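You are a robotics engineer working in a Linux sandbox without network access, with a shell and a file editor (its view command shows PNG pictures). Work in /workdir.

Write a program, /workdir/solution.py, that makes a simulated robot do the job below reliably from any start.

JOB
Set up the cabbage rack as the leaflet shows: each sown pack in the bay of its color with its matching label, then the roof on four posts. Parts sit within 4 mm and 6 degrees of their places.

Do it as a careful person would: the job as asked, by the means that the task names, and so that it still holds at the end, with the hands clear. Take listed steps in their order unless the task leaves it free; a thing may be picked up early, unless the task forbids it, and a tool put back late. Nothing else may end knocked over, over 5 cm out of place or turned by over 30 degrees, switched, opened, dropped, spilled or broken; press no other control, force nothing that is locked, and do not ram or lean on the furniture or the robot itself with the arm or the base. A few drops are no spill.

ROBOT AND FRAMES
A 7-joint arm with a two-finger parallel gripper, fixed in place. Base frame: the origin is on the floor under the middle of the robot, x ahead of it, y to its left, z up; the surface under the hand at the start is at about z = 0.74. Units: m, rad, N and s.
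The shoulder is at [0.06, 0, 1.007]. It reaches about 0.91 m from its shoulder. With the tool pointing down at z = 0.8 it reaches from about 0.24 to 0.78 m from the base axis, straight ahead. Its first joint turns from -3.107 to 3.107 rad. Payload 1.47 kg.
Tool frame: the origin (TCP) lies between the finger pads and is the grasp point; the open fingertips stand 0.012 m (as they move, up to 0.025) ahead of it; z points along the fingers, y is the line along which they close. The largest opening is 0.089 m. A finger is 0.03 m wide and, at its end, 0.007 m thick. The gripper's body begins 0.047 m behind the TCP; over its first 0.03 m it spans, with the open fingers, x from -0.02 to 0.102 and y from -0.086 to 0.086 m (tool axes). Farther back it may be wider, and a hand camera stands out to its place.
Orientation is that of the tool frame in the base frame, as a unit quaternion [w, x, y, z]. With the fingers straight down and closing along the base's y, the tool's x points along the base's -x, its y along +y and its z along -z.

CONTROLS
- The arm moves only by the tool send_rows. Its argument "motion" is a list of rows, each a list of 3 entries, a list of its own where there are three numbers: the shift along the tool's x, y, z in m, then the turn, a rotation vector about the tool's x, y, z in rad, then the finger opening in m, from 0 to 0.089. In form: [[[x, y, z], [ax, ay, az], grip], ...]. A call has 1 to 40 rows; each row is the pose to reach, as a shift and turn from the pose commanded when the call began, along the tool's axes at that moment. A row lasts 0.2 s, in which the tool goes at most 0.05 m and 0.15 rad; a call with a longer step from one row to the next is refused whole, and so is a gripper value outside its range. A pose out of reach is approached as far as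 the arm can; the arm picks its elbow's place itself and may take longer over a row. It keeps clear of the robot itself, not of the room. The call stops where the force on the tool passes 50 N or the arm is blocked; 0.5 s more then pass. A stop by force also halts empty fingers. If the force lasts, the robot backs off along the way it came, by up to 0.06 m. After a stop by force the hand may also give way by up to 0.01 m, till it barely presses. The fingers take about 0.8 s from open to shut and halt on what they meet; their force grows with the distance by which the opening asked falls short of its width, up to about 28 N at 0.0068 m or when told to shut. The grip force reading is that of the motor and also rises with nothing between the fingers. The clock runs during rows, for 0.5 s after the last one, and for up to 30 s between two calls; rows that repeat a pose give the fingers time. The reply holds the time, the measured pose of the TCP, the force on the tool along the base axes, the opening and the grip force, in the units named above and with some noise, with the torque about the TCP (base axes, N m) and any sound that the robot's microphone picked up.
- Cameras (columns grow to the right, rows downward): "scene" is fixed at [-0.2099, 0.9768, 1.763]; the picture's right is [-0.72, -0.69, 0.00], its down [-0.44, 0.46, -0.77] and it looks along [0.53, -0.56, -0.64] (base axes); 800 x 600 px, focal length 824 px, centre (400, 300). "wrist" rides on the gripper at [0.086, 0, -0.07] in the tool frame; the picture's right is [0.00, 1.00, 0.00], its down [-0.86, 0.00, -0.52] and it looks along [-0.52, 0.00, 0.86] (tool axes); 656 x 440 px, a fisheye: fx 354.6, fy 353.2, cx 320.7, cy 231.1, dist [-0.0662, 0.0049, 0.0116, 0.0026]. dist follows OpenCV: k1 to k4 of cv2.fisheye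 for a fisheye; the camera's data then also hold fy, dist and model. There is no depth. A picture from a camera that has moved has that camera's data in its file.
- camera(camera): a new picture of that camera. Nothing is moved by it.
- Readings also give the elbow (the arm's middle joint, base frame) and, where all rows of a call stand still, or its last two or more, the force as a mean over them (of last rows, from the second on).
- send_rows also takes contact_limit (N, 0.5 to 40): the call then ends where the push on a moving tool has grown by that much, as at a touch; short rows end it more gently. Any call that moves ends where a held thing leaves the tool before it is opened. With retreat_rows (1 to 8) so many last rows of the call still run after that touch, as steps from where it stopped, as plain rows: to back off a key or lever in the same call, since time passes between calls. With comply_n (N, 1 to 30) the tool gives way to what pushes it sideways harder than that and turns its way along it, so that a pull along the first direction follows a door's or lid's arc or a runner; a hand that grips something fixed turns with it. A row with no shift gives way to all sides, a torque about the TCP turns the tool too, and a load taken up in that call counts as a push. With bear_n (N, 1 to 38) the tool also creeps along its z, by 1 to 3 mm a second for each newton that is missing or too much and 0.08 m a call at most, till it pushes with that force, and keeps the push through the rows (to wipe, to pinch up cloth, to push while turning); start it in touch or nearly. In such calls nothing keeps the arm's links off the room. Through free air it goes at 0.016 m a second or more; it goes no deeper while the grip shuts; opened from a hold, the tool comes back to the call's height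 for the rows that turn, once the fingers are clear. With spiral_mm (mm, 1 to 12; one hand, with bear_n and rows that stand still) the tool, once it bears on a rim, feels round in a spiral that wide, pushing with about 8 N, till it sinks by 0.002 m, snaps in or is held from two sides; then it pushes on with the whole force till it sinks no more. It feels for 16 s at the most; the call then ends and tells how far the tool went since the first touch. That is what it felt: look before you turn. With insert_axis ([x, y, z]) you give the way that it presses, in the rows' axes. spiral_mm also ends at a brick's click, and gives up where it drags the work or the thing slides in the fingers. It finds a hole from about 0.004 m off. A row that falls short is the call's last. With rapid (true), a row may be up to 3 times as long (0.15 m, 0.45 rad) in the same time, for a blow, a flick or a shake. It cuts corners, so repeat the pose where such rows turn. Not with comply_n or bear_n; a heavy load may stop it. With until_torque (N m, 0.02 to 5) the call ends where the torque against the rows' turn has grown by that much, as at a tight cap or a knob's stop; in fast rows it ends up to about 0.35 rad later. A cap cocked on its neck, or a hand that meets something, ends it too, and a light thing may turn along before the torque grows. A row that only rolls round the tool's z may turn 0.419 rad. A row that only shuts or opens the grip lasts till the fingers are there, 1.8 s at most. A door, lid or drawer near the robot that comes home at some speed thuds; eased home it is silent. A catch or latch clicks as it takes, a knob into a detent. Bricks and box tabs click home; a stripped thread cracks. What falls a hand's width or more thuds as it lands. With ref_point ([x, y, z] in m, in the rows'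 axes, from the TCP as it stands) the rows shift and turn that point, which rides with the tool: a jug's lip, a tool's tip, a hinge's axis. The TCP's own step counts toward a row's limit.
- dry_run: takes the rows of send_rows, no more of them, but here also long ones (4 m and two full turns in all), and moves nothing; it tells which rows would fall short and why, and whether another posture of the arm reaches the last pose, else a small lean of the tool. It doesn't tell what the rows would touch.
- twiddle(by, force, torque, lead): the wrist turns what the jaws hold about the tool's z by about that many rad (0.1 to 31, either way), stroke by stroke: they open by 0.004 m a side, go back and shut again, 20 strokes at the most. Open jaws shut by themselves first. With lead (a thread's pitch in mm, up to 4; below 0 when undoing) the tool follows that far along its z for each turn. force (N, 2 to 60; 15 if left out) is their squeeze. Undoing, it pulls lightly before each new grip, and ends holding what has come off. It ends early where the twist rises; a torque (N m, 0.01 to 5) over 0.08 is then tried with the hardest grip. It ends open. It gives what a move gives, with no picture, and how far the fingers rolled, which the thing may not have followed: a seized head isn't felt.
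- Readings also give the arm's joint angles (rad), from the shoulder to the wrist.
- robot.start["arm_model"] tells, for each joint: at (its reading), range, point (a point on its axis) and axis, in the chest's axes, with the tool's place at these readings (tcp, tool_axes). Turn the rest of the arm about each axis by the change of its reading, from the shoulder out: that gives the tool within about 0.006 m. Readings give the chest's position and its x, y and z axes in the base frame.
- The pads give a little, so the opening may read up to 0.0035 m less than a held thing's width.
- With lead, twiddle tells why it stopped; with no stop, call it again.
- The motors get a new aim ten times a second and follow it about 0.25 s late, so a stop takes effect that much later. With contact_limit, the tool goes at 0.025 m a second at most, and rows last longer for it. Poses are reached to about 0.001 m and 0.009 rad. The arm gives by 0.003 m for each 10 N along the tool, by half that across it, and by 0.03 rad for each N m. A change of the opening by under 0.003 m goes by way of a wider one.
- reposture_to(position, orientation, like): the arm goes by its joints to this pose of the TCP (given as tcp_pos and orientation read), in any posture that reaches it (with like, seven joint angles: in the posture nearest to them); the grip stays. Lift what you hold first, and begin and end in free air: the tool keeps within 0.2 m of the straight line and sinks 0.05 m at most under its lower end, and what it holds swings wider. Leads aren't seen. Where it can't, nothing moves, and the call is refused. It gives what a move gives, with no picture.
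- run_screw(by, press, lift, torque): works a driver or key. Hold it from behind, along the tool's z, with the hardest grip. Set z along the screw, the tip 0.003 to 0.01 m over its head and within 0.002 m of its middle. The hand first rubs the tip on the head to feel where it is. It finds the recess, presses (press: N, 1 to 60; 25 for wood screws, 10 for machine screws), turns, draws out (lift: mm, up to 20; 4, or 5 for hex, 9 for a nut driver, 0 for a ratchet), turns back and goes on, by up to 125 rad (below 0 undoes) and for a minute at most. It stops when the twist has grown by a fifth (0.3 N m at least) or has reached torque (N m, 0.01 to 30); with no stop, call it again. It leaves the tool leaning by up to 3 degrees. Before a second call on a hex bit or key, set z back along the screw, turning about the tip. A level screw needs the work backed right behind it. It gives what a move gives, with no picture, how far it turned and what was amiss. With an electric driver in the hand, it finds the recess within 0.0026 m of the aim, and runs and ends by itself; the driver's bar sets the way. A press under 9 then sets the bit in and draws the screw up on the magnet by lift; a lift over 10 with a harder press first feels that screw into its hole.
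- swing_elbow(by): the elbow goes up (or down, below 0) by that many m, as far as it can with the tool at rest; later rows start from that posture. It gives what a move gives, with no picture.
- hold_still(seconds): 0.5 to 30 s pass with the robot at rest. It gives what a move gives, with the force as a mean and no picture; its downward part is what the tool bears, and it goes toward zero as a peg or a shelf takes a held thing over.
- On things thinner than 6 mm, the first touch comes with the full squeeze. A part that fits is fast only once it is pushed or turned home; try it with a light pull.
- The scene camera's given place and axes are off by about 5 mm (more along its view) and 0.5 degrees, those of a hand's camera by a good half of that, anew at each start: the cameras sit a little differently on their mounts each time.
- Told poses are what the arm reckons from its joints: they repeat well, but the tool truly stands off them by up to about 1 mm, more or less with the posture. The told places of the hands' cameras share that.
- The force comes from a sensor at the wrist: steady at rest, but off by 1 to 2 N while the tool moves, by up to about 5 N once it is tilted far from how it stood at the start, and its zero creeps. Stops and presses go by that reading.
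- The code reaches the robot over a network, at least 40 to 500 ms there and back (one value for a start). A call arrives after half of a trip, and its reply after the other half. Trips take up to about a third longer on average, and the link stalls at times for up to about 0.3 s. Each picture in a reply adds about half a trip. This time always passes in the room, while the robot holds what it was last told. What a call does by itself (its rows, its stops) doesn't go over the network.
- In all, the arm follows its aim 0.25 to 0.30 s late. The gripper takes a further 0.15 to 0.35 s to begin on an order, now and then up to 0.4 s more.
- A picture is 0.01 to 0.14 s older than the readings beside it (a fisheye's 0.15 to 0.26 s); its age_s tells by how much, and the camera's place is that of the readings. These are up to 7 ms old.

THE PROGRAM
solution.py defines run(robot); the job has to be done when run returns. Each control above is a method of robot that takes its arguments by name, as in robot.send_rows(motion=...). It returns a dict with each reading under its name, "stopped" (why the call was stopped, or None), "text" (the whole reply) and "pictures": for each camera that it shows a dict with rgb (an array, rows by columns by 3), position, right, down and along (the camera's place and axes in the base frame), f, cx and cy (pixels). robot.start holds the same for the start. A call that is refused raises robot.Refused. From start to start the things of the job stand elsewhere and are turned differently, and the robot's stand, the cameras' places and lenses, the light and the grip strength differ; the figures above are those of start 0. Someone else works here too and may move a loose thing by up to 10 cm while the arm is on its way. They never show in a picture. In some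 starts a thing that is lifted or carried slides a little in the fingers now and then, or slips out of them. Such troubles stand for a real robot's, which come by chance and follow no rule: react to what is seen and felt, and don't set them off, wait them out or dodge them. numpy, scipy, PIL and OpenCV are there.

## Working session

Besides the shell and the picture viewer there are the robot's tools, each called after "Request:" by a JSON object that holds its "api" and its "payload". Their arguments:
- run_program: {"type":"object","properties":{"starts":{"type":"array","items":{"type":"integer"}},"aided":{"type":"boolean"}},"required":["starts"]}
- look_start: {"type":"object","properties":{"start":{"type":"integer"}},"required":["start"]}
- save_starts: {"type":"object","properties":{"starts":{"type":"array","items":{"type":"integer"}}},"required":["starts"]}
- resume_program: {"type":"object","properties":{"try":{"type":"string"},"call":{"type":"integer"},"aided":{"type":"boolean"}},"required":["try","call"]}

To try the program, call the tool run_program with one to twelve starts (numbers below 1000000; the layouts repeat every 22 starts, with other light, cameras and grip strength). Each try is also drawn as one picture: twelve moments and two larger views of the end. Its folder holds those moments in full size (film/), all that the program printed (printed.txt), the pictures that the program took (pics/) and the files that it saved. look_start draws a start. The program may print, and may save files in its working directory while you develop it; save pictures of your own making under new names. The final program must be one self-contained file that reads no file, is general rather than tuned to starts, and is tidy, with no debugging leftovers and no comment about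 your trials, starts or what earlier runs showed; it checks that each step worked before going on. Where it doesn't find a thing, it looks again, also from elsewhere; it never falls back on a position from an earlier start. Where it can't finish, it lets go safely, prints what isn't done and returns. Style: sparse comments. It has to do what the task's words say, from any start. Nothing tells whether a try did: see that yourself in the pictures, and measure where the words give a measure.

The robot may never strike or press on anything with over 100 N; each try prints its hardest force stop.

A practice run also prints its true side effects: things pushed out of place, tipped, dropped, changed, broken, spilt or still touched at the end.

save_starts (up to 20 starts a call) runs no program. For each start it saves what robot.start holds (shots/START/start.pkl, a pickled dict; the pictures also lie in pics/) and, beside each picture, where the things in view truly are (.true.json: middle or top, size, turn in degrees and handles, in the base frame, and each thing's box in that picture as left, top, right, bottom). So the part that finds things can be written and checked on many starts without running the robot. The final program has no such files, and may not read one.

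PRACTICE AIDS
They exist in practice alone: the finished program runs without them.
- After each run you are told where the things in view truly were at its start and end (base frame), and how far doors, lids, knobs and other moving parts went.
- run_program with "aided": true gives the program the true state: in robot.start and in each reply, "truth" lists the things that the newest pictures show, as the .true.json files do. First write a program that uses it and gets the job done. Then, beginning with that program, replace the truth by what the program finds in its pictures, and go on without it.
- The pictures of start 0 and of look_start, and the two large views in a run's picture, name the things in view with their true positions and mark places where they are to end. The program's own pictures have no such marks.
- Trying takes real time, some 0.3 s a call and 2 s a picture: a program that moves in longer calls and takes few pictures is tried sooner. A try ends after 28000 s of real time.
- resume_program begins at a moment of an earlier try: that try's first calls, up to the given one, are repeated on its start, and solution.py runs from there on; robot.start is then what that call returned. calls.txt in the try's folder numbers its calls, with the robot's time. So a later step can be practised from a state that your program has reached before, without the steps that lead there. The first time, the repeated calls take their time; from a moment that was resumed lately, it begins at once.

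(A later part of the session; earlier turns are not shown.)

```bash
cd /workdir && awk '$1>=517' runs/032_start89/notes.txt | cut -c1-170 | head -24; for s in 92 93 95 96 97 98 88; do echo == $s; awk '/SABOTAGE|LOST/{f=1} f' runs/032_start$s/notes.txt | grep -E 'SABOT|LOST|hunted|nudge|STOP|SETB|free|tight' | grep -v sabotage | cut -c1-150 | uniq -f2 | tail -14; done
```

```text
517 1095s    confirm roof 0.928 [0.0518 -0.128 0] T[0.6 0.9 -0.4 y0.0 t4]
517 1095s    measure rack 0 0.121 0.161 [-0.85 -1.27 0] 1.37 T[2.3 0.0 0.0 y0.8 t0]
517 1095s    searched rack 0.218 [122 14.2 -0.0007]
520 1102s    gripped roof 0.02 [0 0.1 0.2] [0.221 0.0174 0.269]
521 1105s STEP carry
523 1106s    held roof 0.875 0.98 [0.25 0.206 0.47] [1.05 0.34 0.297] T[0.7 0.3 0.3 y-0.5 t1]
523 1106s    measure rack 0 0.522 0.365 [-0.58 -0.0397 0] -0.0126 T[2.6 1.3 0.0 y-0.6 t0]
523 1106s    searched rack 0.243 [106 11 -0.0007]
527 1114s    lowered [1.08 0.642 10.7] [0 -0.1 1.4] 0.0205
530 1118s    seated roof 0.333 [0.86 -1.84 -0.958] 1.45 True T[-1.8 2.5 -12.0 y0.7 t4]!tilt1
532 1121s    seated roof 0.383 [1.6 -3.08 2.99] 1.46 True T[-3.0 1.3 -8.0 y0.8 t4]!tilt1
534 1124s    seated roof 0.317 [2.75 -0.0216 0.686] 0.682 True T[0.4 0.4 -10.3 y0.3 t4]!tilt1
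534 1124s STEP find_again roof
537 1129s    hunt roof 0.893 [0.618 0.179 0.951] [0.0513 0.0308 0.998] T[0.5 1.5 -0.9 y-0.6 t4]
543 1138s    hunted roof 0.988 [0.633 0.295 0.968] [0.92 0.373 -0.116] T[4.0 116.5 3.3 y-12.8 t4]!tilt97
543 1138s STEP pick ['roof']
543 1138s    nudge roof [0.611 0.349 1.02] [2.84 -0 15] True [-0.0225 0.039 0]
544 1149s SETBACK no clear way
546 1151s STEP pick ['roof']
546 1151s    nudge roof [0.611 0.364 1.02] [32.8 20 -15] True [-0.0225 0.039 0]
546 1151s SETBACK no clear way
548 1158s STEP pick ['roof']
548 1158s    nudge roof [0.618 0.342 1.04] [1.99 0 15] True [-0.0225 0.039 0]
548 1158s SETBACK no clear way
== 92
432 850s SETBACK the arm was stopped on its way
433 851s LOST yellow label [0.516 0.0089 0.869]
434 852s    STOP None [0.482 -0.0103 0.957] [0.483 -0.011 0.992] [0.1 -0.7 0.4] 0.0155 [-0.604 0.874 1.24 1.45 2.32 -1.66 -3.06]
435 853s    STOP None [0.481 -0.0107 0.96] [0.483 -0.011 0.992] [0.1 -0.6 0.4] 0.0155 [-0.618 0.859 1.25 1.46 2.33 -1.66 -3.06]
437 854s    STOP None [0.482 -0.0101 0.963] [0.56 -0.0127 1.14] [0 -0.6 0.3] 0.0155 [-0.611 0.86 1.24 1.45 2.33 -1.66 -3.05]
438 856s    STOP None [0.489 -0.0094 0.983] [0.56 -0.0127 1.14] [0.1 -0.7 0.5] 0.0155 [-0.583 0.805 1.18 1.37 2.4 -1.65 -3.06]
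438 856s SETBACK the arm was stopped on its way
440 858s    STOP None [0.489 -0.0094 0.986] [0.489 -0.0095 1.02] [-0.1 -0.4 0.4] 0.0155 [-0.581 0.803 1.18 1.36 2.4 -1.66 -3.06]
441 859s    STOP None [0.488 -0.0093 0.989] [0.489 -0.0095 1.02] [0.2 -0.5 0.6] 0.0155 [-0.585 0.791 1.18 1.37 2.41 -1.66 -3.05]
443 860s    STOP None [0.488 -0.0089 0.991] [0.56 -0.0109 1.14] [0 -0.6 0.2] 0.0155 [-0.593 0.785 1.19 1.37 2.41 -1.65 -3.06]
444 861s    STOP None [0.491 -0.0087 1] [0.56 -0.0109 1.14] [0 -0.7 0.3] 0.0155 [-0.571 0.761 1.15 1.33 2.44 -1.65 -3.06]
446 863s    STOP None [0.491 -0.008 1] [0.491 -0.0086 1.04] [-0.1 -0.8 0.4] 0.0155 [-0.571 0.757 1.15 1.33 2.44 -1.66 -3.06]
447 864s    STOP None [0.491 -0.008 1.01] [0.491 -0.0086 1.04] [0.1 -0.5 0.4] 0.0155 [-0.569 0.756 1.15 1.32 2.44 -1.67 -3.06]
449 865s    STOP None [0.491 -0.0082 1.01] [0.56 -0.0093 1.14] [0 -0.7 0.2] 0.0155 [-0.578 0.745 1.16 1.33 2.45 -1.65 -3.05]
== 93
485 915s    hunted first post 0.587 [0.669 0.214 0.748] [-0.259 -0.966 0] T[0.6 1.8 -0.3 y0.4 t90]
485 915s    nudge first post [0.663 0.256 0.78] [82.8 0 -15] True [-0 -0.045 0]
490 936s    STOP None [0.665 0.217 0.778] [0.664 0.21 0.78] [-1.2 2 10.4] 0 [0.131 0.7 0.264 1.72 -0.539 0.548 -0.698]
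491 937s    STOP None [0.663 0.22 0.794] [0.665 0.225 0.803] [0 -0.8 -0.9] 0 [0.134 0.67 0.278 1.71 -0.518 0.607 -0.705]
502 953s    hunted first post 0.61 [0.677 0.175 0.748] [0.866 -0.5 -0] T[0.7 0.6 -0.3 y-0.1 t90]
502 953s    nudge first post [0.677 0.22 0.784] [49.4 20 -0] True [-0.0225 0.039 0]
508 977s    STOP None [0.659 0.252 0.798] [0.662 0.254 0.809] [-0.1 -0.5 -0.8] 0 [-0.068 0.705 0.483 1.77 -0.269 0.447 -0.368]
519 992s    hunted first post 0.621 [0.657 0.211 0.748] [0.5 -0.866 0] T[-0.1 3.2 -0.3 y-0.1 t90]
519 992s    nudge first post [0.624 0.301 0.773] [21.3 20 -0] False [0.0225 -0.039 0]
536 1026s    hunted first post 0.597 [0.672 0.183 0.748] [0.866 0.5 -0] T[0.8 1.9 -0.3 y0.6 t90]
538 1033s    nudge first post [0.667 0.206 0.78] [78.5 0 -15] True [0 0.045 0]
544 1056s    STOP None [0.668 0.243 0.794] [0.671 0.243 0.805] [-0.4 -0.7 -0.9] 0 [0.393 0.693 0.023 1.64 -0.29 0.613 -0.74]
555 1072s    hunted first post 0.605 [0.673 0.229 0.748] [-1 0 0] T[0.7 2.8 0.0 y-0.1 t90]
555 1072s SETBACK the first post cannot be got at
== 95
162 331s    hunted green label 0.903 [0.542 0.0068 0.741] [-0 1 0] T[0.6 0.8 0.0 y-0.1 t90]
170 350s    free place 1 0.03 True 60 [0.411 -0.139 0.741]
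209 432s SABOTAGE row 10 of 15
211 437s SETBACK the arm was stopped on its way
212 438s LOST purple label [0.571 0.0987 0.835]
223 456s    hunted purple label 0.901 [0.591 0.0581 0.781] [-0 1 -0] T[-0.5 1.1 -0.2 y-0.2 t90]
223 456s    nudge purple label [0.591 0.058 0.807] [6.23 -0 0] True [-0.0225 -0.039 0]
228 472s    STOP None [0.569 0.0185 0.791] [0.569 0.0184 0.806] [-0.3 -0.5 -0.1] 0 [0.063 0.387 -0.028 2.08 0.019 0.67 -0.087]
244 499s    hunted purple label 0 [0.549 0.17 0.759] [0.117 0.912 0.393] T[-27.8 132.3 8.5 y63.0 t90]!tilt67
252 515s    hunted purple label 0.317 [0.577 0.0385 0.751] [-1 -0 0] T[-0.2 0.5 0.0 y44.6 t90]
260 539s SETBACK the purple label is not to be found
270 553s    hunted purple label 0.315 [0.577 0.0388 0.751] [1 -0 0] T[-0.1 0.8 0.0 y-52.5 t90]
280 572s    hunted purple label 0 [0.505 0.126 0.74] [0 -1 -0] T[-72.2 88.0 -11.5 y-77.6 t90]
290 602s SETBACK the purple label is not to be found
== 96
172 386s SABOTAGE row 2 of 21
174 389s SETBACK the arm was stopped on its way
175 391s LOST green label [0.424 -0.223 0.834]
194 438s SETBACK the green label is not to be found
204 453s    hunted green label 0 [0.364 -0.279 0.751] [0.181 0.966 -0.187] T[3.0 -9.3 -45.2 y-84.7 t3]!tilt101
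216 480s    hunted green label 0 [0.532 0.105 0.754] [-0.0033 0.954 0.298] T[170.7 375.1 -41.6 y-3.2 t3]!tilt73
224 504s SETBACK the green label is not to be found
== 97
366 720s    hunted second post 0.732 [0.592 -0.0261 0.748] [-0 -1 0] T[2.9 0.9 0.0 y-0.5 t90]
366 720s    nudge second post [0.564 -0.0347 0.783] [-3.12 40 15] True [-0.039 -0.0225 0]
371 741s    STOP None [0.531 -0.0554 0.768] [0.526 -0.0576 0.783] [4.4 1.9 8.9] 0 [0.365 0.333 -0.527 2.44 2.22 0.541 -2.15]
372 743s    STOP None [0.533 -0.0534 0.787] [0.537 -0.0514 0.793] [0.3 -0.2 0] 0 [0.377 0.269 -0.518 2.44 2.15 0.463 -2.07]
385 762s    hunted second post 0.748 [0.58 -0.0245 0.748] [-0 -1 0] T[1.2 0.5 0.0 y-0.4 t90]
385 762s    nudge second post [0.543 -0.0329 0.783] [-3.07 20 15] True [-0.0225 -0.039 0]
390 782s    STOP None [0.525 -0.0658 0.768] [0.521 -0.0722 0.783] [1.5 9.4 16.4] 0 [-0.253 0.295 0.098 2.39 1.16 0.307 -1.22]
391 784s    STOP None [0.524 -0.064 0.784] [0.529 -0.0589 0.793] [0 -0.4 -0.2] 0 [-0.218 0.241 0.066 2.41 1.06 0.319 -1.09]
402 799s    hunted second post 0.724 [0.575 -0.0236 0.748] [-1 -0 -0] T[0.6 1.4 0.0 y0.0 t90]
402 799s    nudge second post [0.527 -0.0305 0.783] [-2.85 40 15] True [-0.0225 -0.039 0]
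407 819s    STOP None [0.51 -0.064 0.768] [0.504 -0.0693 0.784] [1.4 7.7 14.4] 0 [0.124 0.267 -0.335 2.5 2.19 0.522 -2.23]
408 821s    STOP None [0.509 -0.0617 0.785] [0.514 -0.0571 0.793] [0.4 -0.7 -0.4] 0 [0.143 0.202 -0.323 2.51 2.15 0.443 -2.16]
421 840s    hunted second post 0.761 [0.569 -0.0222 0.748] [-0.966 0.259 -0] T[2.3 1.8 -0.3 y-0.3 t90]
421 840s SETBACK the second post cannot be got at
== 98
212 425s SABOTAGE row 10 of 31
214 430s SETBACK the arm was stopped on its way
215 432s LOST green label [0.438 0.257 0.834]
226 447s    hunted green label 0.888 [0.429 0.242 0.741] [0 1 0] T[-1.6 0.0 0.0 y0.6 t90]
236 470s SETBACK the fingers missed the green label
248 488s    hunted green label 0.876 [0.429 0.241 0.741] [0 1 0] T[-1.2 0.4 0.0 y0.6 t90]
257 511s    free place 1 0.03 True -30 [0.118 0.474 0.741]
258 516s    STOP None [0.164 0.392 0.844] [0.128 0.486 0.795] [-0.3 -0.7 0.2] 0.022 [-0.042 -0.346 1.54 2.51 2.94 -0.021 -2.39]
258 516s SETBACK the arm was stopped on its way
262 522s SETBACK it found no way there; nothing moved
273 533s    free place 1 0.03 True -30 [0.118 0.474 0.741]
== 88
138 279s SABOTAGE row 1 of 18
140 282s SETBACK the arm was stopped on its way
141 283s LOST blue label [0.386 -0.164 0.833]
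152 298s    hunted blue label 0.903 [0.38 -0.159 0.762] [0.0268 0.91 -0.413] T[-0.1 0.2 0.8 y-0.8 t114]
161 318s    free place 1 0.03 True 0 [0.606 -0.315 0.741]
197 394s SABOTAGE row 6 of 8
199 398s SETBACK the arm was stopped on its way
216 430s    STOP stopped in row 31: the held thing left the tool; the commanded pose is now the measured one [0.282 -0.0877 0.913] [0.282 -0.0882 0.91
216 430s SETBACK the arm was stopped on its way
217 432s LOST purple label [0.281 -0.0875 0.839]
236 476s SETBACK the purple label is not to be found
```

```bash
cd /workdir && wc -l src/*.py && cat build.sh && cat src/p4_steps.py
```

```text
    90 src/dev.py
   208 src/p0_parts.py
   402 src/p1_vision.py
   219 src/p1z_skin.py
   198 src/p2_arm.py
   330 src/p3_job.py
   249 src/p3z_plan.py
   477 src/p4_steps.py
  2173 total
#!/bin/bash
# ./build.sh | ./build.sh final | ./build.sh RUN_FOLDER CALL (state for resume_program)
cd /workdir
if [ "$1" = final ]; then cat src/p[0-9]*.py | grep -v '# DEV$' > solution.py; else cat src/p[0-9]*.py src/dev.py > solution.py; fi
if [ -n "$2" ]; then echo >> solution.py; echo "_N0[0] = $2" >> solution.py; echo "_RESUME = $(grep "^$2 " runs/$1/states.txt | tail -1 | cut -d' ' -f2-)" >> solution.py; fi
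python3 -m py_compile solution.py && wc -l solution.py
# SAB="{'post':(4,2)},seed,(lo,hi)" ./build.sh ... : deliberate drops (dev only)
if [ -n "$SAB" ]; then echo >> solution.py; echo "_SABOTAGE, _SEED, _ROWS = $SAB" >> solution.py; fi
if [ -n "$ONLY" ]; then echo >> solution.py; echo "PARTS[$ONLY:] = []; _LIMIT[0] = ${LIMIT:-1100}" >> solution.py; fi

# ---------------------------------------------------------------- the job

# How far a part may have slid in the fingers, along and about the tool's axes.
SLIDE = np.array([0.008, 0.0004, 0.012, 0.01, 0.25, 0.01])
PECKS = [(0, 0), (1, 0), (-1, 0), (0, 1), (0, -1), (2, 0), (-2, 0)]
PATIENCE, MOST_STEPS, MOST_THINKING = 48, 160, 1500


def sits_in(name, pose, seat):
    centre = centre_of(name)
    turned = min(pose.angle(Pose(seat.p, seat.R @ turn(angle * DEG * UP))) for angle in SOCKETS[kind(name)].turns)
    off, tilt = {'label': (0.007, 14 * DEG), 'post': (0.005, 9 * DEG)}.get(kind(name), (0.005, 5 * DEG))
    return np.linalg.norm(pose(centre) - seat(centre)) < off and turned < tilt


class Job(Planner):
    def __init__(self, robot):
        super().__init__(robot)
        self.done, self.prepared, self.roof_moves = set(), set(), 0
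        self.doubts, self.shown, self.last_shown, self.upset, self.aside = 0, False, None, False, False
        self.origin = None, None

    # ---- taking

    def confirm(self, name, view):
        """Updates the pose of a part that is about to be taken; tells whether it was seen."""
        if name in self.fallen:
            pose, likeness = find_near(name, [self.for_finding(name, view)], self.at[name], 0.002 * LEVEL_WAY)
            note('   confirm', name, likeness, (pose.p - self.at[name].p) * 1000, off_truth(name, pose))  # DEV
            if likeness > 0.3:
                self.at[name] = pose
            return likeness > 0.3
        return self.measure(self.on[name][0] if name in self.on else name, view)

    def lose(self, name):
        self.done.discard(name)
        self.lost[name] = self.forget(name)

    def pick(self, names):
        arm, fallen = self.arm, [name for name in names if name in self.fallen]
        # Taking other packs first makes room for a fallen one, unless that is in their way.
        urgent = any(name not in PACKS or (abs(self.at['rack'].local(self.at[name].p)[:2]) < (0.25, 0.14)).all() for name in fallen)
        grasp = self.choose(fallen) or self.choose([name for name in names if name not in fallen and not urgent])
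        name = (fallen or names)[0]
        if grasp is None and name != 'roof' and self.apart(name, 'roof') < 0.02 and self.roof_moves < 3:
            grasp = self.plan('roof', self.at['roof'], 1, 0.002)
        if grasp is None:
            return self.nudge(name)
        name, before = grasp.name, self.at[grasp.name]
        back = standoff(grasp.hand, before(SHAPES[kind(name)]))
        arm.set_grip(self.can_take(grasp, before, self.obstacles(name), 0.001))
        self.failed.append(grasp.hand)
        self.travel(backed(grasp.hand, back))
        self.failed.pop()
        view = self.look()
        if not self.confirm(name, view):
            return self.locate(self.on[name][0], 0.36) if name in self.on else self.lose(name)
        self.glance(view, self.on[name][0] if name in self.on else name)
        pose = self.at[name]
        grasp = grasp._replace(hand=pose @ before.inverse() @ grasp.hand)
        opening = self.can_take(grasp, pose, self.obstacles(name), 0.001)
        if opening and pose.distance(before) < 0.01 and pose.angle(before) < 8 * DEG:
            arm.set_grip(opening)
            arm.move(backed(grasp.hand, back - 0.012))
            self.take(grasp)

    def take(self, grasp):
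        arm, name, pose, opening = self.arm, grasp.name, self.at[grasp.name], self.arm.grip
        away = arm.aim
        if arm.feel(grasp.hand.p - arm.aim.p, 5) and not (grasp.touch and arm.pose.distance(grasp.hand) < 0.005):
            trouble = 'the fingers met something on the way to the ' + name
        elif name in STANDING and name not in self.fallen and not (
                self.measure(name, self.look()) and self.at[name].distance(pose) < 0.005 and self.at[name].angle(pose) < 5 * DEG):
            trouble = 'the %s is not where it was' % name
        else:
            if grasp.touch:
                arm.set_grip(min(opening, grasp.width + 0.012))
                arm.feel(-(OVER_FLOOR + 0.004) * UP, 3, 0.0015)
            arm.set_grip(grasp.grip.squeeze)
            note('   gripped', name, arm.gap, arm.force, (arm.pose.p - grasp.hand.p) * 1000)  # DEV
            trouble = None if self.holds(grasp.grip) and arm.gap < 1.5 * grasp.width + 0.002 else 'the fingers missed the ' + name
        if trouble:
            self.failed.append(grasp.hand)
            arm.set_grip(opening)
            arm.move(away, step=0.012)
            if name in self.fallen:
                self.lose(name)
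            raise Setback(trouble)
        rise = LIFT if name in self.on or name in self.fallen else 0.03
        self.origin = self.on.get(name, (None,))[0], pose
        self.held = Hold(name, self.between_pads(arm.pose.inverse() @ self.forget(name), grasp.grip), grasp.grip)
        self.misses, self.doubts, self.shown, self.upset = 0, 0, False, False
        self.aside = (grasp.askew and name in LABELS) or (name == 'roof' and len(self.done) < len(PARTS) - 1)
        sabotage(self)  # DEV
        arm.shift(rise * UP, 0.009)

    @staticmethod
    def between_pads(pose, grip):
        """A part's pose in the hand once the pads have squared it and brought it to their middle."""
        axis = max((pose.R @ axis for axis in grip.axes), key=lambda axis: axis @ Y)
        pad = (fingertip(grip.width) - PAD) * UP
        pose = Pose(pad, turn_between(axis, Y)) @ pose.shifted(-pad)
        return pose.shifted(-pose(grip.points[0])[1] * Y)

    def holds(self, grip):
        return self.arm.gap > max(0.4 * grip.width, grip.squeeze + 0.0012)

    def check_hold(self):
        name, inhand, grip = self.held
        if not self.holds(grip):
            raise Setback('the %s has left the fingers' % name)
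        slid = POST_SHAFT - inhand.local([0, 0, fingertip(0)])[2]
        if name in POSTS and self.arm.gap < 0.8 * grip.width and slid > 0.012:
            self.held = Hold(name, inhand @ Pose(-(slid + 0.004) * UP), grip)
            raise Setback('the %s has slid down to its tenon' % name)

    def nudge(self, name):
        """Pushes or draws a part that the fingers cannot get round into the open."""
        arm, before = self.arm, self.at[name]
        hand, on_top, by = self.plan_nudge(name)
        note('   nudge', name, hand.p, tool_angles(hand.R) / DEG, on_top, by)  # DEV
        self.failed.append(hand)
        arm.set_grip(0.0)
        self.travel(hand.shifted(0.04 * UP))
        if self.confirm(name, self.look()) and self.at[name].distance(before) < 0.01:
            touched = arm.feel(-(0.04 + 0.01 * on_top) * UP, 3, 0.003)
            if touched == on_top and arm.pose.p[2] < hand.p[2] + 0.01:
                self.at[name] = self.at[name].shifted(by)
                if on_top:
                    arm.follow(4 * [arm.aim] + arm.route([arm.aim.shifted(by)], 0.006), bear_n=12, insert_axis=(-UP @ arm.aim.R).tolist())
                else:
                    arm.feel(by + 0.006 * unit(by), 7, 0.004)
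                arm.follow(arm.route([arm.aim.shifted(0.025 * UP - 0.008 * unit(by))], 0.008))
                arm.settle()
            arm.shift(0.03 * UP)
        self.lose(name)

    # ---- the part in the hand

    def hand_for(self, pose):
        return pose @ self.held.pose.inverse()

    def note_load(self, pose):
        self.held = self.held._replace(pose=self.arm.pose.inverse() @ pose)

    def slid(self, views, spread=SLIDE):
        hand = self.arm.pose
        return find_near(self.held.name, views, self.load, spread, hand.R, self.load.local(hand([0, 0, PAD])))[0]

    def see_load(self):
        """Measures how the load sits in the fingers; gives the picture with it blanked out, or None if that took a trip."""
        self.check_hold()
        name, view, load = self.held.name, self.look(), self.load
        if held_blind(name, self.held.pose):
            pose, sure = load, True
        elif name in STANDING:
            pose, sure = self.fit_load(view)
        elif name in POSTS:
            pose, quality = fit([view], post_model(), load, np.array([0.001, 0.001, 0.001, 0.05, 0.05, 1e-5]), 0.008, load.local(self.arm.pose.p))
            sure = quality > 0.3 and pose.distance(load) < (0.008 if self.shown else 0.004)
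            note('   held post', quality, (pose.p - load.p) * 1000, off_truth(name, pose))  # DEV
        elif abs(self.held.pose.R[1, 1]) > 0.5:
            # A label that is held by its faces shows only its edge: that tells whether it has slid, but not how.
            pose, sure = load, abs(label_end(view, name, load, self.arm.pose.p)) < 0.0055
            note('   held label', label_end(view, name, load, self.arm.pose.p) * 1000, off_truth(name, load))  # DEV
        else:
            pose, sure = self.fit_label(view)
        if sure:
            self.note_load(pose)
        elif self.doubts < 3:
            return self.show_load()
        return self.without_load(view)

    def fit_load(self, view):
        """The pose of a held pack or roof by its edges, and whether that is sure."""
        name, load = self.held.name, self.load
        model, pivot = self.model(name), load.local(self.arm.pose.p)
        starts = [load]
        for _ in range(2):
            fits = [fit([view], model, start, LOOSE, pivot=pivot) for start in starts]
            quality, score, pose = max(((q, agreement(view, model, pose), pose) for pose, q in fits), key=lambda f: f[0] + f[1])
            note('   held', name, quality, score, load.local(pose.p) * 1000, turn_vector(load.R.T @ pose.R) / DEG, off_truth(name, pose))  # DEV
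            if quality > 0.65 and score > 0.8 and len(starts) == 1:
                break
            found = self.slid([view], SLIDE + (0, 0.003, 0, 0.12, 0, 0.12))
            starts = [pose, found] + ([found @ Pose(np.zeros(3), turn(np.pi * UP))] if name in PACKS else [])
        return pose, quality > 0.5 and score > 0.6

    def fit_label(self, view):
        """The same for a label that is held by its edges."""
        load = self.load
        model, pivot = self.model(self.held.name), load.local(self.arm.pose([0, 0, 0.025]))
        fits = [fit([view], model, start, np.array([0.001, 0.001, 0.003, 0.1, 0.02, 0.03]), 0.004, pivot) for start in (load, self.slid([view]))]
        pose, quality = max(fits, key=lambda f: f[1])
        note('   held label by edges', [f[1] for f in fits], (pose.p - load.p) * 1000, pose.tilt / DEG, off_truth(self.held.name, load), off_truth(self.held.name, pose))  # DEV
        return pose, quality > 0.45

    def scene_view(self, grey=None, fix=np.zeros(6)):
        picture = self.robot.camera(camera='scene')['pictures']['scene']
        grey = bench_grey(picture['rgb']) if grey is None else grey
        return View(picture, grey, fix, self.arm.pose, self.arm.gap), grey

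    def show_load(self):
        """Holds the load side on to the scene camera, which sees what the hand's camera cannot tell."""
        name, rack, model = self.held.name, self.at['rack'], self.model('rack')
        self.doubts += 1
        before, grey = self.scene_view()
        side, obstacles, options = heading_of(before.camera.p - rack.p), self.obstacles(), []
        lean = lean_of(turn_between(self.load.R[:, 2], UP) @ self.arm.pose.R)
        skin = Skin(name, 900, np.zeros(3))
        material = skin.patches[0][0]
        for x, y, z, sign in itertools.product(span(-0.3, 0.3, 0.1), (-0.25, -0.18, -0.1), (0.1, 0.17), (-1, 1)):
            hand = Pose(rack([x, y, z]), tool(side + sign * np.pi / 2, np.clip(lean, -0.5, 0.5)))
            hand = hand.shifted(-hand.R @ self.held.pose.p)
            load = hand @ self.held.pose
            behind = before.share(material, load(3 * SHAPES[kind(name)] - 2 * centre_of(name)))
            if comfortable(hand, 2.6) and self.room(hand, obstacles) > 0.025 and not np.isnan(behind):
                hidden = max(hidden_by_arm(hand, load.p, before.camera.p), -0.03)
                tried = self.doubts > 1 and hand.distance(self.last_shown) < 0.15
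                options.append((10 * hidden + 2 * behind + tried + hand.distance(self.arm.pose), len(options), hand))
        if not options:
            raise Setback('no place to show the ' + name)
        self.last_shown = min(options)[-1]
        self.travel(self.last_shown)
        self.check_hold()
        scene, _ = self.scene_view(grey)
        scene.expected[..., 1] = 1 - cv2.dilate(before.material(material), np.ones((3, 3)))
        seen, _ = search(before, model, rack.p, 0.04, rack.yaw + np.arange(-2, 3) * DEG)
        fix = np.r_[0, 0, 0, turn_vector(turn_between(unit(before.told.local(seen.p)), unit(before.told.local(rack.p))))]
        quality = fit([before, scene], model, rack, np.full(6, 1e-4), 0.008, fix=fix)[1]
        pose = self.slid([scene] if name in POSTS else [self.look(), scene], 1.3 * SLIDE)
        likeness = skin.likeness([scene], pose)
        note('   shown', quality, fix * 1000, likeness, self.load.local(pose.p) * 1000, turn_vector(self.arm.pose.R.T @ pose.R @ self.load.R.T @ self.arm.pose.R) / DEG, off_truth(name, self.load), off_truth(name, pose))  # DEV
        if quality > 0.3 and likeness > 0.3:
            self.note_load(pose)
            self.shown = True

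    # ---- placing

    def bring(self, pose):
        """Carries the load to a pose; it comes from above, as it may have slid on the way."""
        hand = self.hand_for(pose)
        self.travel(within_reach(hand.shifted((SAG[kind(self.held.name)] - SAG['pack']) * UP), min(0.004, spare_reach(hand))))
        self.check_hold()
        if self.arm.aim.distance(hand) > 0.005:
            self.arm.move(hand)

    def carry(self):
        self.check_hold()
        name, inhand, _ = self.held
        if self.upset:
            self.upset = False
            return self.see_load() if name in STANDING else self.show_load()
        seat = self.misses < 3 and not self.aside and self.way_in(name, inhand, self.arm.gap, self.obstacles(), self.arm.aim)
        self.put_in(name, seat) if seat else self.put_down(name)

    def lower(self, to, stages):
        """Lowers the load through (height over `to`, force, step) till it touches; gives that height, or None."""
        for height, limit, step in stages:
            if self.arm.feel((to.p[2] + height - self.load.p[2]) * UP, limit, step):
                self.check_hold()
                note('   lowered', (self.load.p - to.p) * 1000, self.arm.force, self.arm.gap)  # DEV
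                return self.load.p[2] - to.p[2]
        note('   no touch')  # DEV

    def release(self, pose):
        arm, name = self.arm, self.held.name
        opening = access(arm.pose.shifted(0.003 * UP), arm.gap, self.obstacles())
        arm.set_grip(opening[1] if opening[0] > 0 else arm.gap + 0.0055)
        self.held = None
        self.at[name] = pose
        arm.shift(-standoff(arm.pose, pose(SHAPES[kind(name)])) * arm.aim.R[:, 2], 0.012)

    def put_down(self, name):
        if name in PACKS and self.see_load() is None:
            return
        place = self.free_place()
        self.bring(place.shifted(HOVER * UP))
        view = self.see_load() if name in STANDING else self.without_load(self.look())
        if view is None or self.load.angle(place) > 5 * DEG:
            return
        self.glance(view)
        if box_distance(place, corners_of(SIZES[kind(name)])[None], self.obstacles()) < 0.006:
            return
        self.arm.move(self.hand_for(place.shifted(0.02 * UP)))
        self.lower(place, ((0.006, 3, 0.005), (-0.025, 3, 0.0012)))
        self.release(place)
        if name not in STANDING or place.tilt > DEG:
            self.fallen.add(name)
        if not self.confirm(name, self.look()):
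            self.lose(name)
        if name == 'roof':
            self.roof_moves += 1
            for other in self.fallen - {name}:
                self.lose(other)

    def put_in(self, name, seat):
        arm, socket = self.arm, SOCKETS[kind(name)]
        carrier, before = self.seat(name)
        self.bring(seat.shifted((socket.depth + HOVER) * UP - socket.before * before.R[:, 1]))
        expected, view = self.load, self.see_load()
        if view is None:
            return
        if not self.measure('rack', view) and (name, 'rack') not in self.prepared:
            self.prepared.add((name, 'rack'))
            return self.locate('rack', 0.42)
        if name in LABELS:
            self.place(carrier, self.check_seated(carrier, view) or self.at[carrier])
        seat = self.seat(name)[1] @ before.inverse() @ seat
        if seat.distance(before) > 0.01 or self.load.distance(expected) > 0.01 or self.load.angle(seat) > 6 * DEG:
            return
        arm.move(self.hand_for(seat.shifted((socket.depth + HOVER - 0.008) * UP)))
        stages = ((socket.depth + 0.005, 4, 0.005), (socket.depth - 0.009, socket.rim, 0.0015), (0.006, socket.touch, 0.005), (-0.012, socket.touch, 0.0012))
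        ahead = heading_vector(tool_angles(arm.aim.R)[0])
        for along, across in PECKS:
            by = (seat.p - self.load.p) * (1, 1, 0) + 0.0022 * (along * ahead + across * np.cross(UP, ahead))
            if np.linalg.norm(by) > 0.0005:
                arm.shift(by)
            height = self.lower(seat, stages)
            if height is not None and height < socket.depth - 0.008:
                self.release(seat)
                self.mount(name, carrier, seat)
                return self.verify(name, [self.look()] if name in STANDING else [])
            if height is None or abs(height - socket.depth) > 0.005 or (name in LABELS and not self.shown):
                break
            arm.shift((socket.depth + 0.005 - height) * UP)
        self.misses += 1
        arm.shift((seat.p[2] + socket.depth + HOVER - self.load.p[2]).clip(0.015) * UP, 0.008)
        self.prepared.discard((name, 'rack'))
        self.locate('rack', 0.42) if name in STANDING or self.misses > 1 else self.show_load()

    # ---- checking

    def mount(self, name, carrier, pose):
        self.on[name] = carrier, self.at[carrier].inverse() @ pose
        self.place(name, pose)
        self.fallen.discard(name)
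        if carrier == self.seat(name)[0]:
            self.done.add(name)

    def check_seated(self, name, view):
        """The pose of a part if a picture shows it in its seat, or in its block."""
        seat = self.seat(name)[1] if name in self.done else self.at[name]
        if name in POSTS:
            pose, quality = find_near(name, [self.for_finding(name, view)], self.at[name], np.array([0.0015] * 3 + [0.03] * 3))
        else:
            pose, quality = fit([view], self.model(name), self.at[name], LOOSE / 3, 0.005, (1 + (name in STANDING)) * centre_of(name))
        note('   seated', name, quality, seat.local(pose(centre_of(name)) - centre_of(name)) * 1000, pose.tilt / DEG, sits_in(name, pose, seat), off_truth(name, pose))  # DEV
        return pose if quality > (0.3 if name in POSTS else 0.5) and sits_in(name, pose, seat) else None

    def facing_side(self, name):
        pose = self.at[name]
        return min(pose.yaw + np.pi / 2, pose.yaw - np.pi / 2, key=lambda heading: abs(wrap(heading - azimuth(pose.p))))

    def verify(self, name, views):
        """Makes sure that a part is where it is thought to sit, by the given pictures or by new ones from two sides."""
        base = 'rack' if name in self.done else self.on[name][0]
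        point, height, backs = self.at[name](1.4 * centre_of(name)), 0.19, (-0.11, 0.11)
        if name not in PACKS + LABELS:
            point, height, backs = self.at[base].p + 0.1 * UP, 0.28, (0.0, 0.14)
        closer = (self.look_at(point, height, back, self.facing_side(base)) for back in backs)
        if not any(self.check_seated(name, view) for view in itertools.chain(views, closer)):
            self.lose(name)

    def find_again(self, name):
        """A part that was lost over its seat or its block may have dropped in; else it is hunted for."""
        last, sockets = self.lost[name], [self.seat(name)]
        if self.origin[0] == kind(name) + ' block':
            sockets.append(self.origin)
        for carrier, seat in sockets:
            if last.distance(seat) > 0.001 and np.hypot(*(last.p - seat.p)[:2]) < 0.025:
                del self.lost[name]
                self.mount(name, carrier, seat)
                return self.verify(name, [])
        self.at[name], fallen = self.hunt(name, [sockets[0][1], self.origin[1] or last])
        del self.lost[name]
        if sits_in(name, self.at[name], sockets[0][1]):
            self.mount(name, *sockets[0])
        elif fallen:
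            self.fallen.add(name)

    def read_labels(self):
        """Finds out which label stands where in their block."""
        for _ in range(3):
            block = self.at['label block']
            view = self.look_at(block.p + 0.06 * UP, 0.2, -0.09, self.facing_side('label block'))
            if not self.measure('label block', view):
                self.locate('label block')
            elif self.at['label block'].distance(block) < 0.02:
                break
        block = self.at['label block']
        faces = [block(lattice(x + span(-0.012, 0.012, 0.001), 0, span(0.04, 0.108, 0.002))) for x in LABEL_SEATS]
        for name, k in match_colours([view], faces, LABELS).items():
            self.place(name, block @ Pose([LABEL_SEATS[k], 0, BLOCK_FLOOR]))

    def inspect(self):
        """Looks over all that is set up, before the roof hides it."""
        views = [self.locate('rack', 0.4)]
        views.append(self.look_at(self.at['rack'].p + 0.06 * UP, 0.3, 0.16, self.at['rack'].yaw + np.pi / 2))
        for name in PARTS[:-1]:
            self.verify(name, views[::1 if name in PACKS else -1])

    def prepare(self, what):
        {'label': self.read_labels, 'post': lambda: self.locate('post block', 0.36), 'roof': self.inspect}[what]()
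        self.prepared.add(what)

    def next_step(self):
        if self.ground is None:
            return self.get_to_know,
        if self.held:
            return self.carry,
        if self.lost:
            return self.find_again, next(iter(self.lost))
        left = [name for name in PARTS if name not in self.done]
        if left and left[0] not in PACKS and kind(left[0]) not in self.prepared:
            return self.prepare, kind(left[0])
        if left:
            alike = [name for name in left if kind(name) == kind(left[0])]
            return self.pick, sorted(alike, key=lambda name: radius(self.at[name].p))

    def recover(self):
        """After a setback: notes what has left the fingers, and gets clear of whatever the hand touches."""
        arm = self.arm
        arm.settle()
        if self.held and not self.holds(self.held.grip):
            note('LOST', self.held.name, self.load.p)  # DEV
            self.lost[self.held.name], self.held = self.load, None
        elif self.held:
            self.misses, self.upset = self.misses + 1, True
        clear = within_reach(arm.pose.shifted(0.04 * UP))
        for _ in range(2):
            if arm.pose.p[2] < min(1.05, clear.p[2] - 0.01):
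                arm.follow(arm.route([clear], 0.012))
        if self.ground is not None:
            self.glance(self.without_load(self.look()))

    def complete(self):
        """Works till all is done or nothing helps any more; gives the last trouble."""
        most, strain, trouble = 0, 0, None
        for _ in timely(range(MOST_STEPS), MOST_THINKING):
            if not self.next_step() or strain >= PATIENCE:
                break
            step, *what = self.next_step()
            checkpoint(self, step.__name__, *what)  # DEV
            try:
                self.limber_up()
                step(*what)
            except (Setback, self.robot.Refused) as caught:
                note('SETBACK', caught)  # DEV
                strain, trouble = strain + (12 if step == self.find_again else 3), caught
                self.recover()
            most, strain = max(most, len(self.done)), 0 if len(self.done) > most else strain + 1
        return trouble

    def withdraw(self):
        """Sets down what is still held and takes the hand away."""
        arm = self.arm
        for attempt in range(6):
            try:
                if not self.held:
                    return self.go_up()
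                if attempt < 3:
                    self.put_down(self.held.name)
                elif arm.feel((TABLE - arm.pose.p[2]) * UP, 4) and self.load(SHAPES[kind(self.held.name)])[:, 2].min() < TABLE + 0.08:
                    self.release(self.load)
            except (Setback, self.robot.Refused):
                self.recover()


def run(robot):
    job = Job(robot)
    restore(job)  # DEV
    trouble = job.complete()
    job.withdraw()
    left = [name for name in PARTS if name not in job.done]
    print('Not done: %s (%s).' % (', '.join(left), trouble) if left else 'The cabbage rack is set up.')
```

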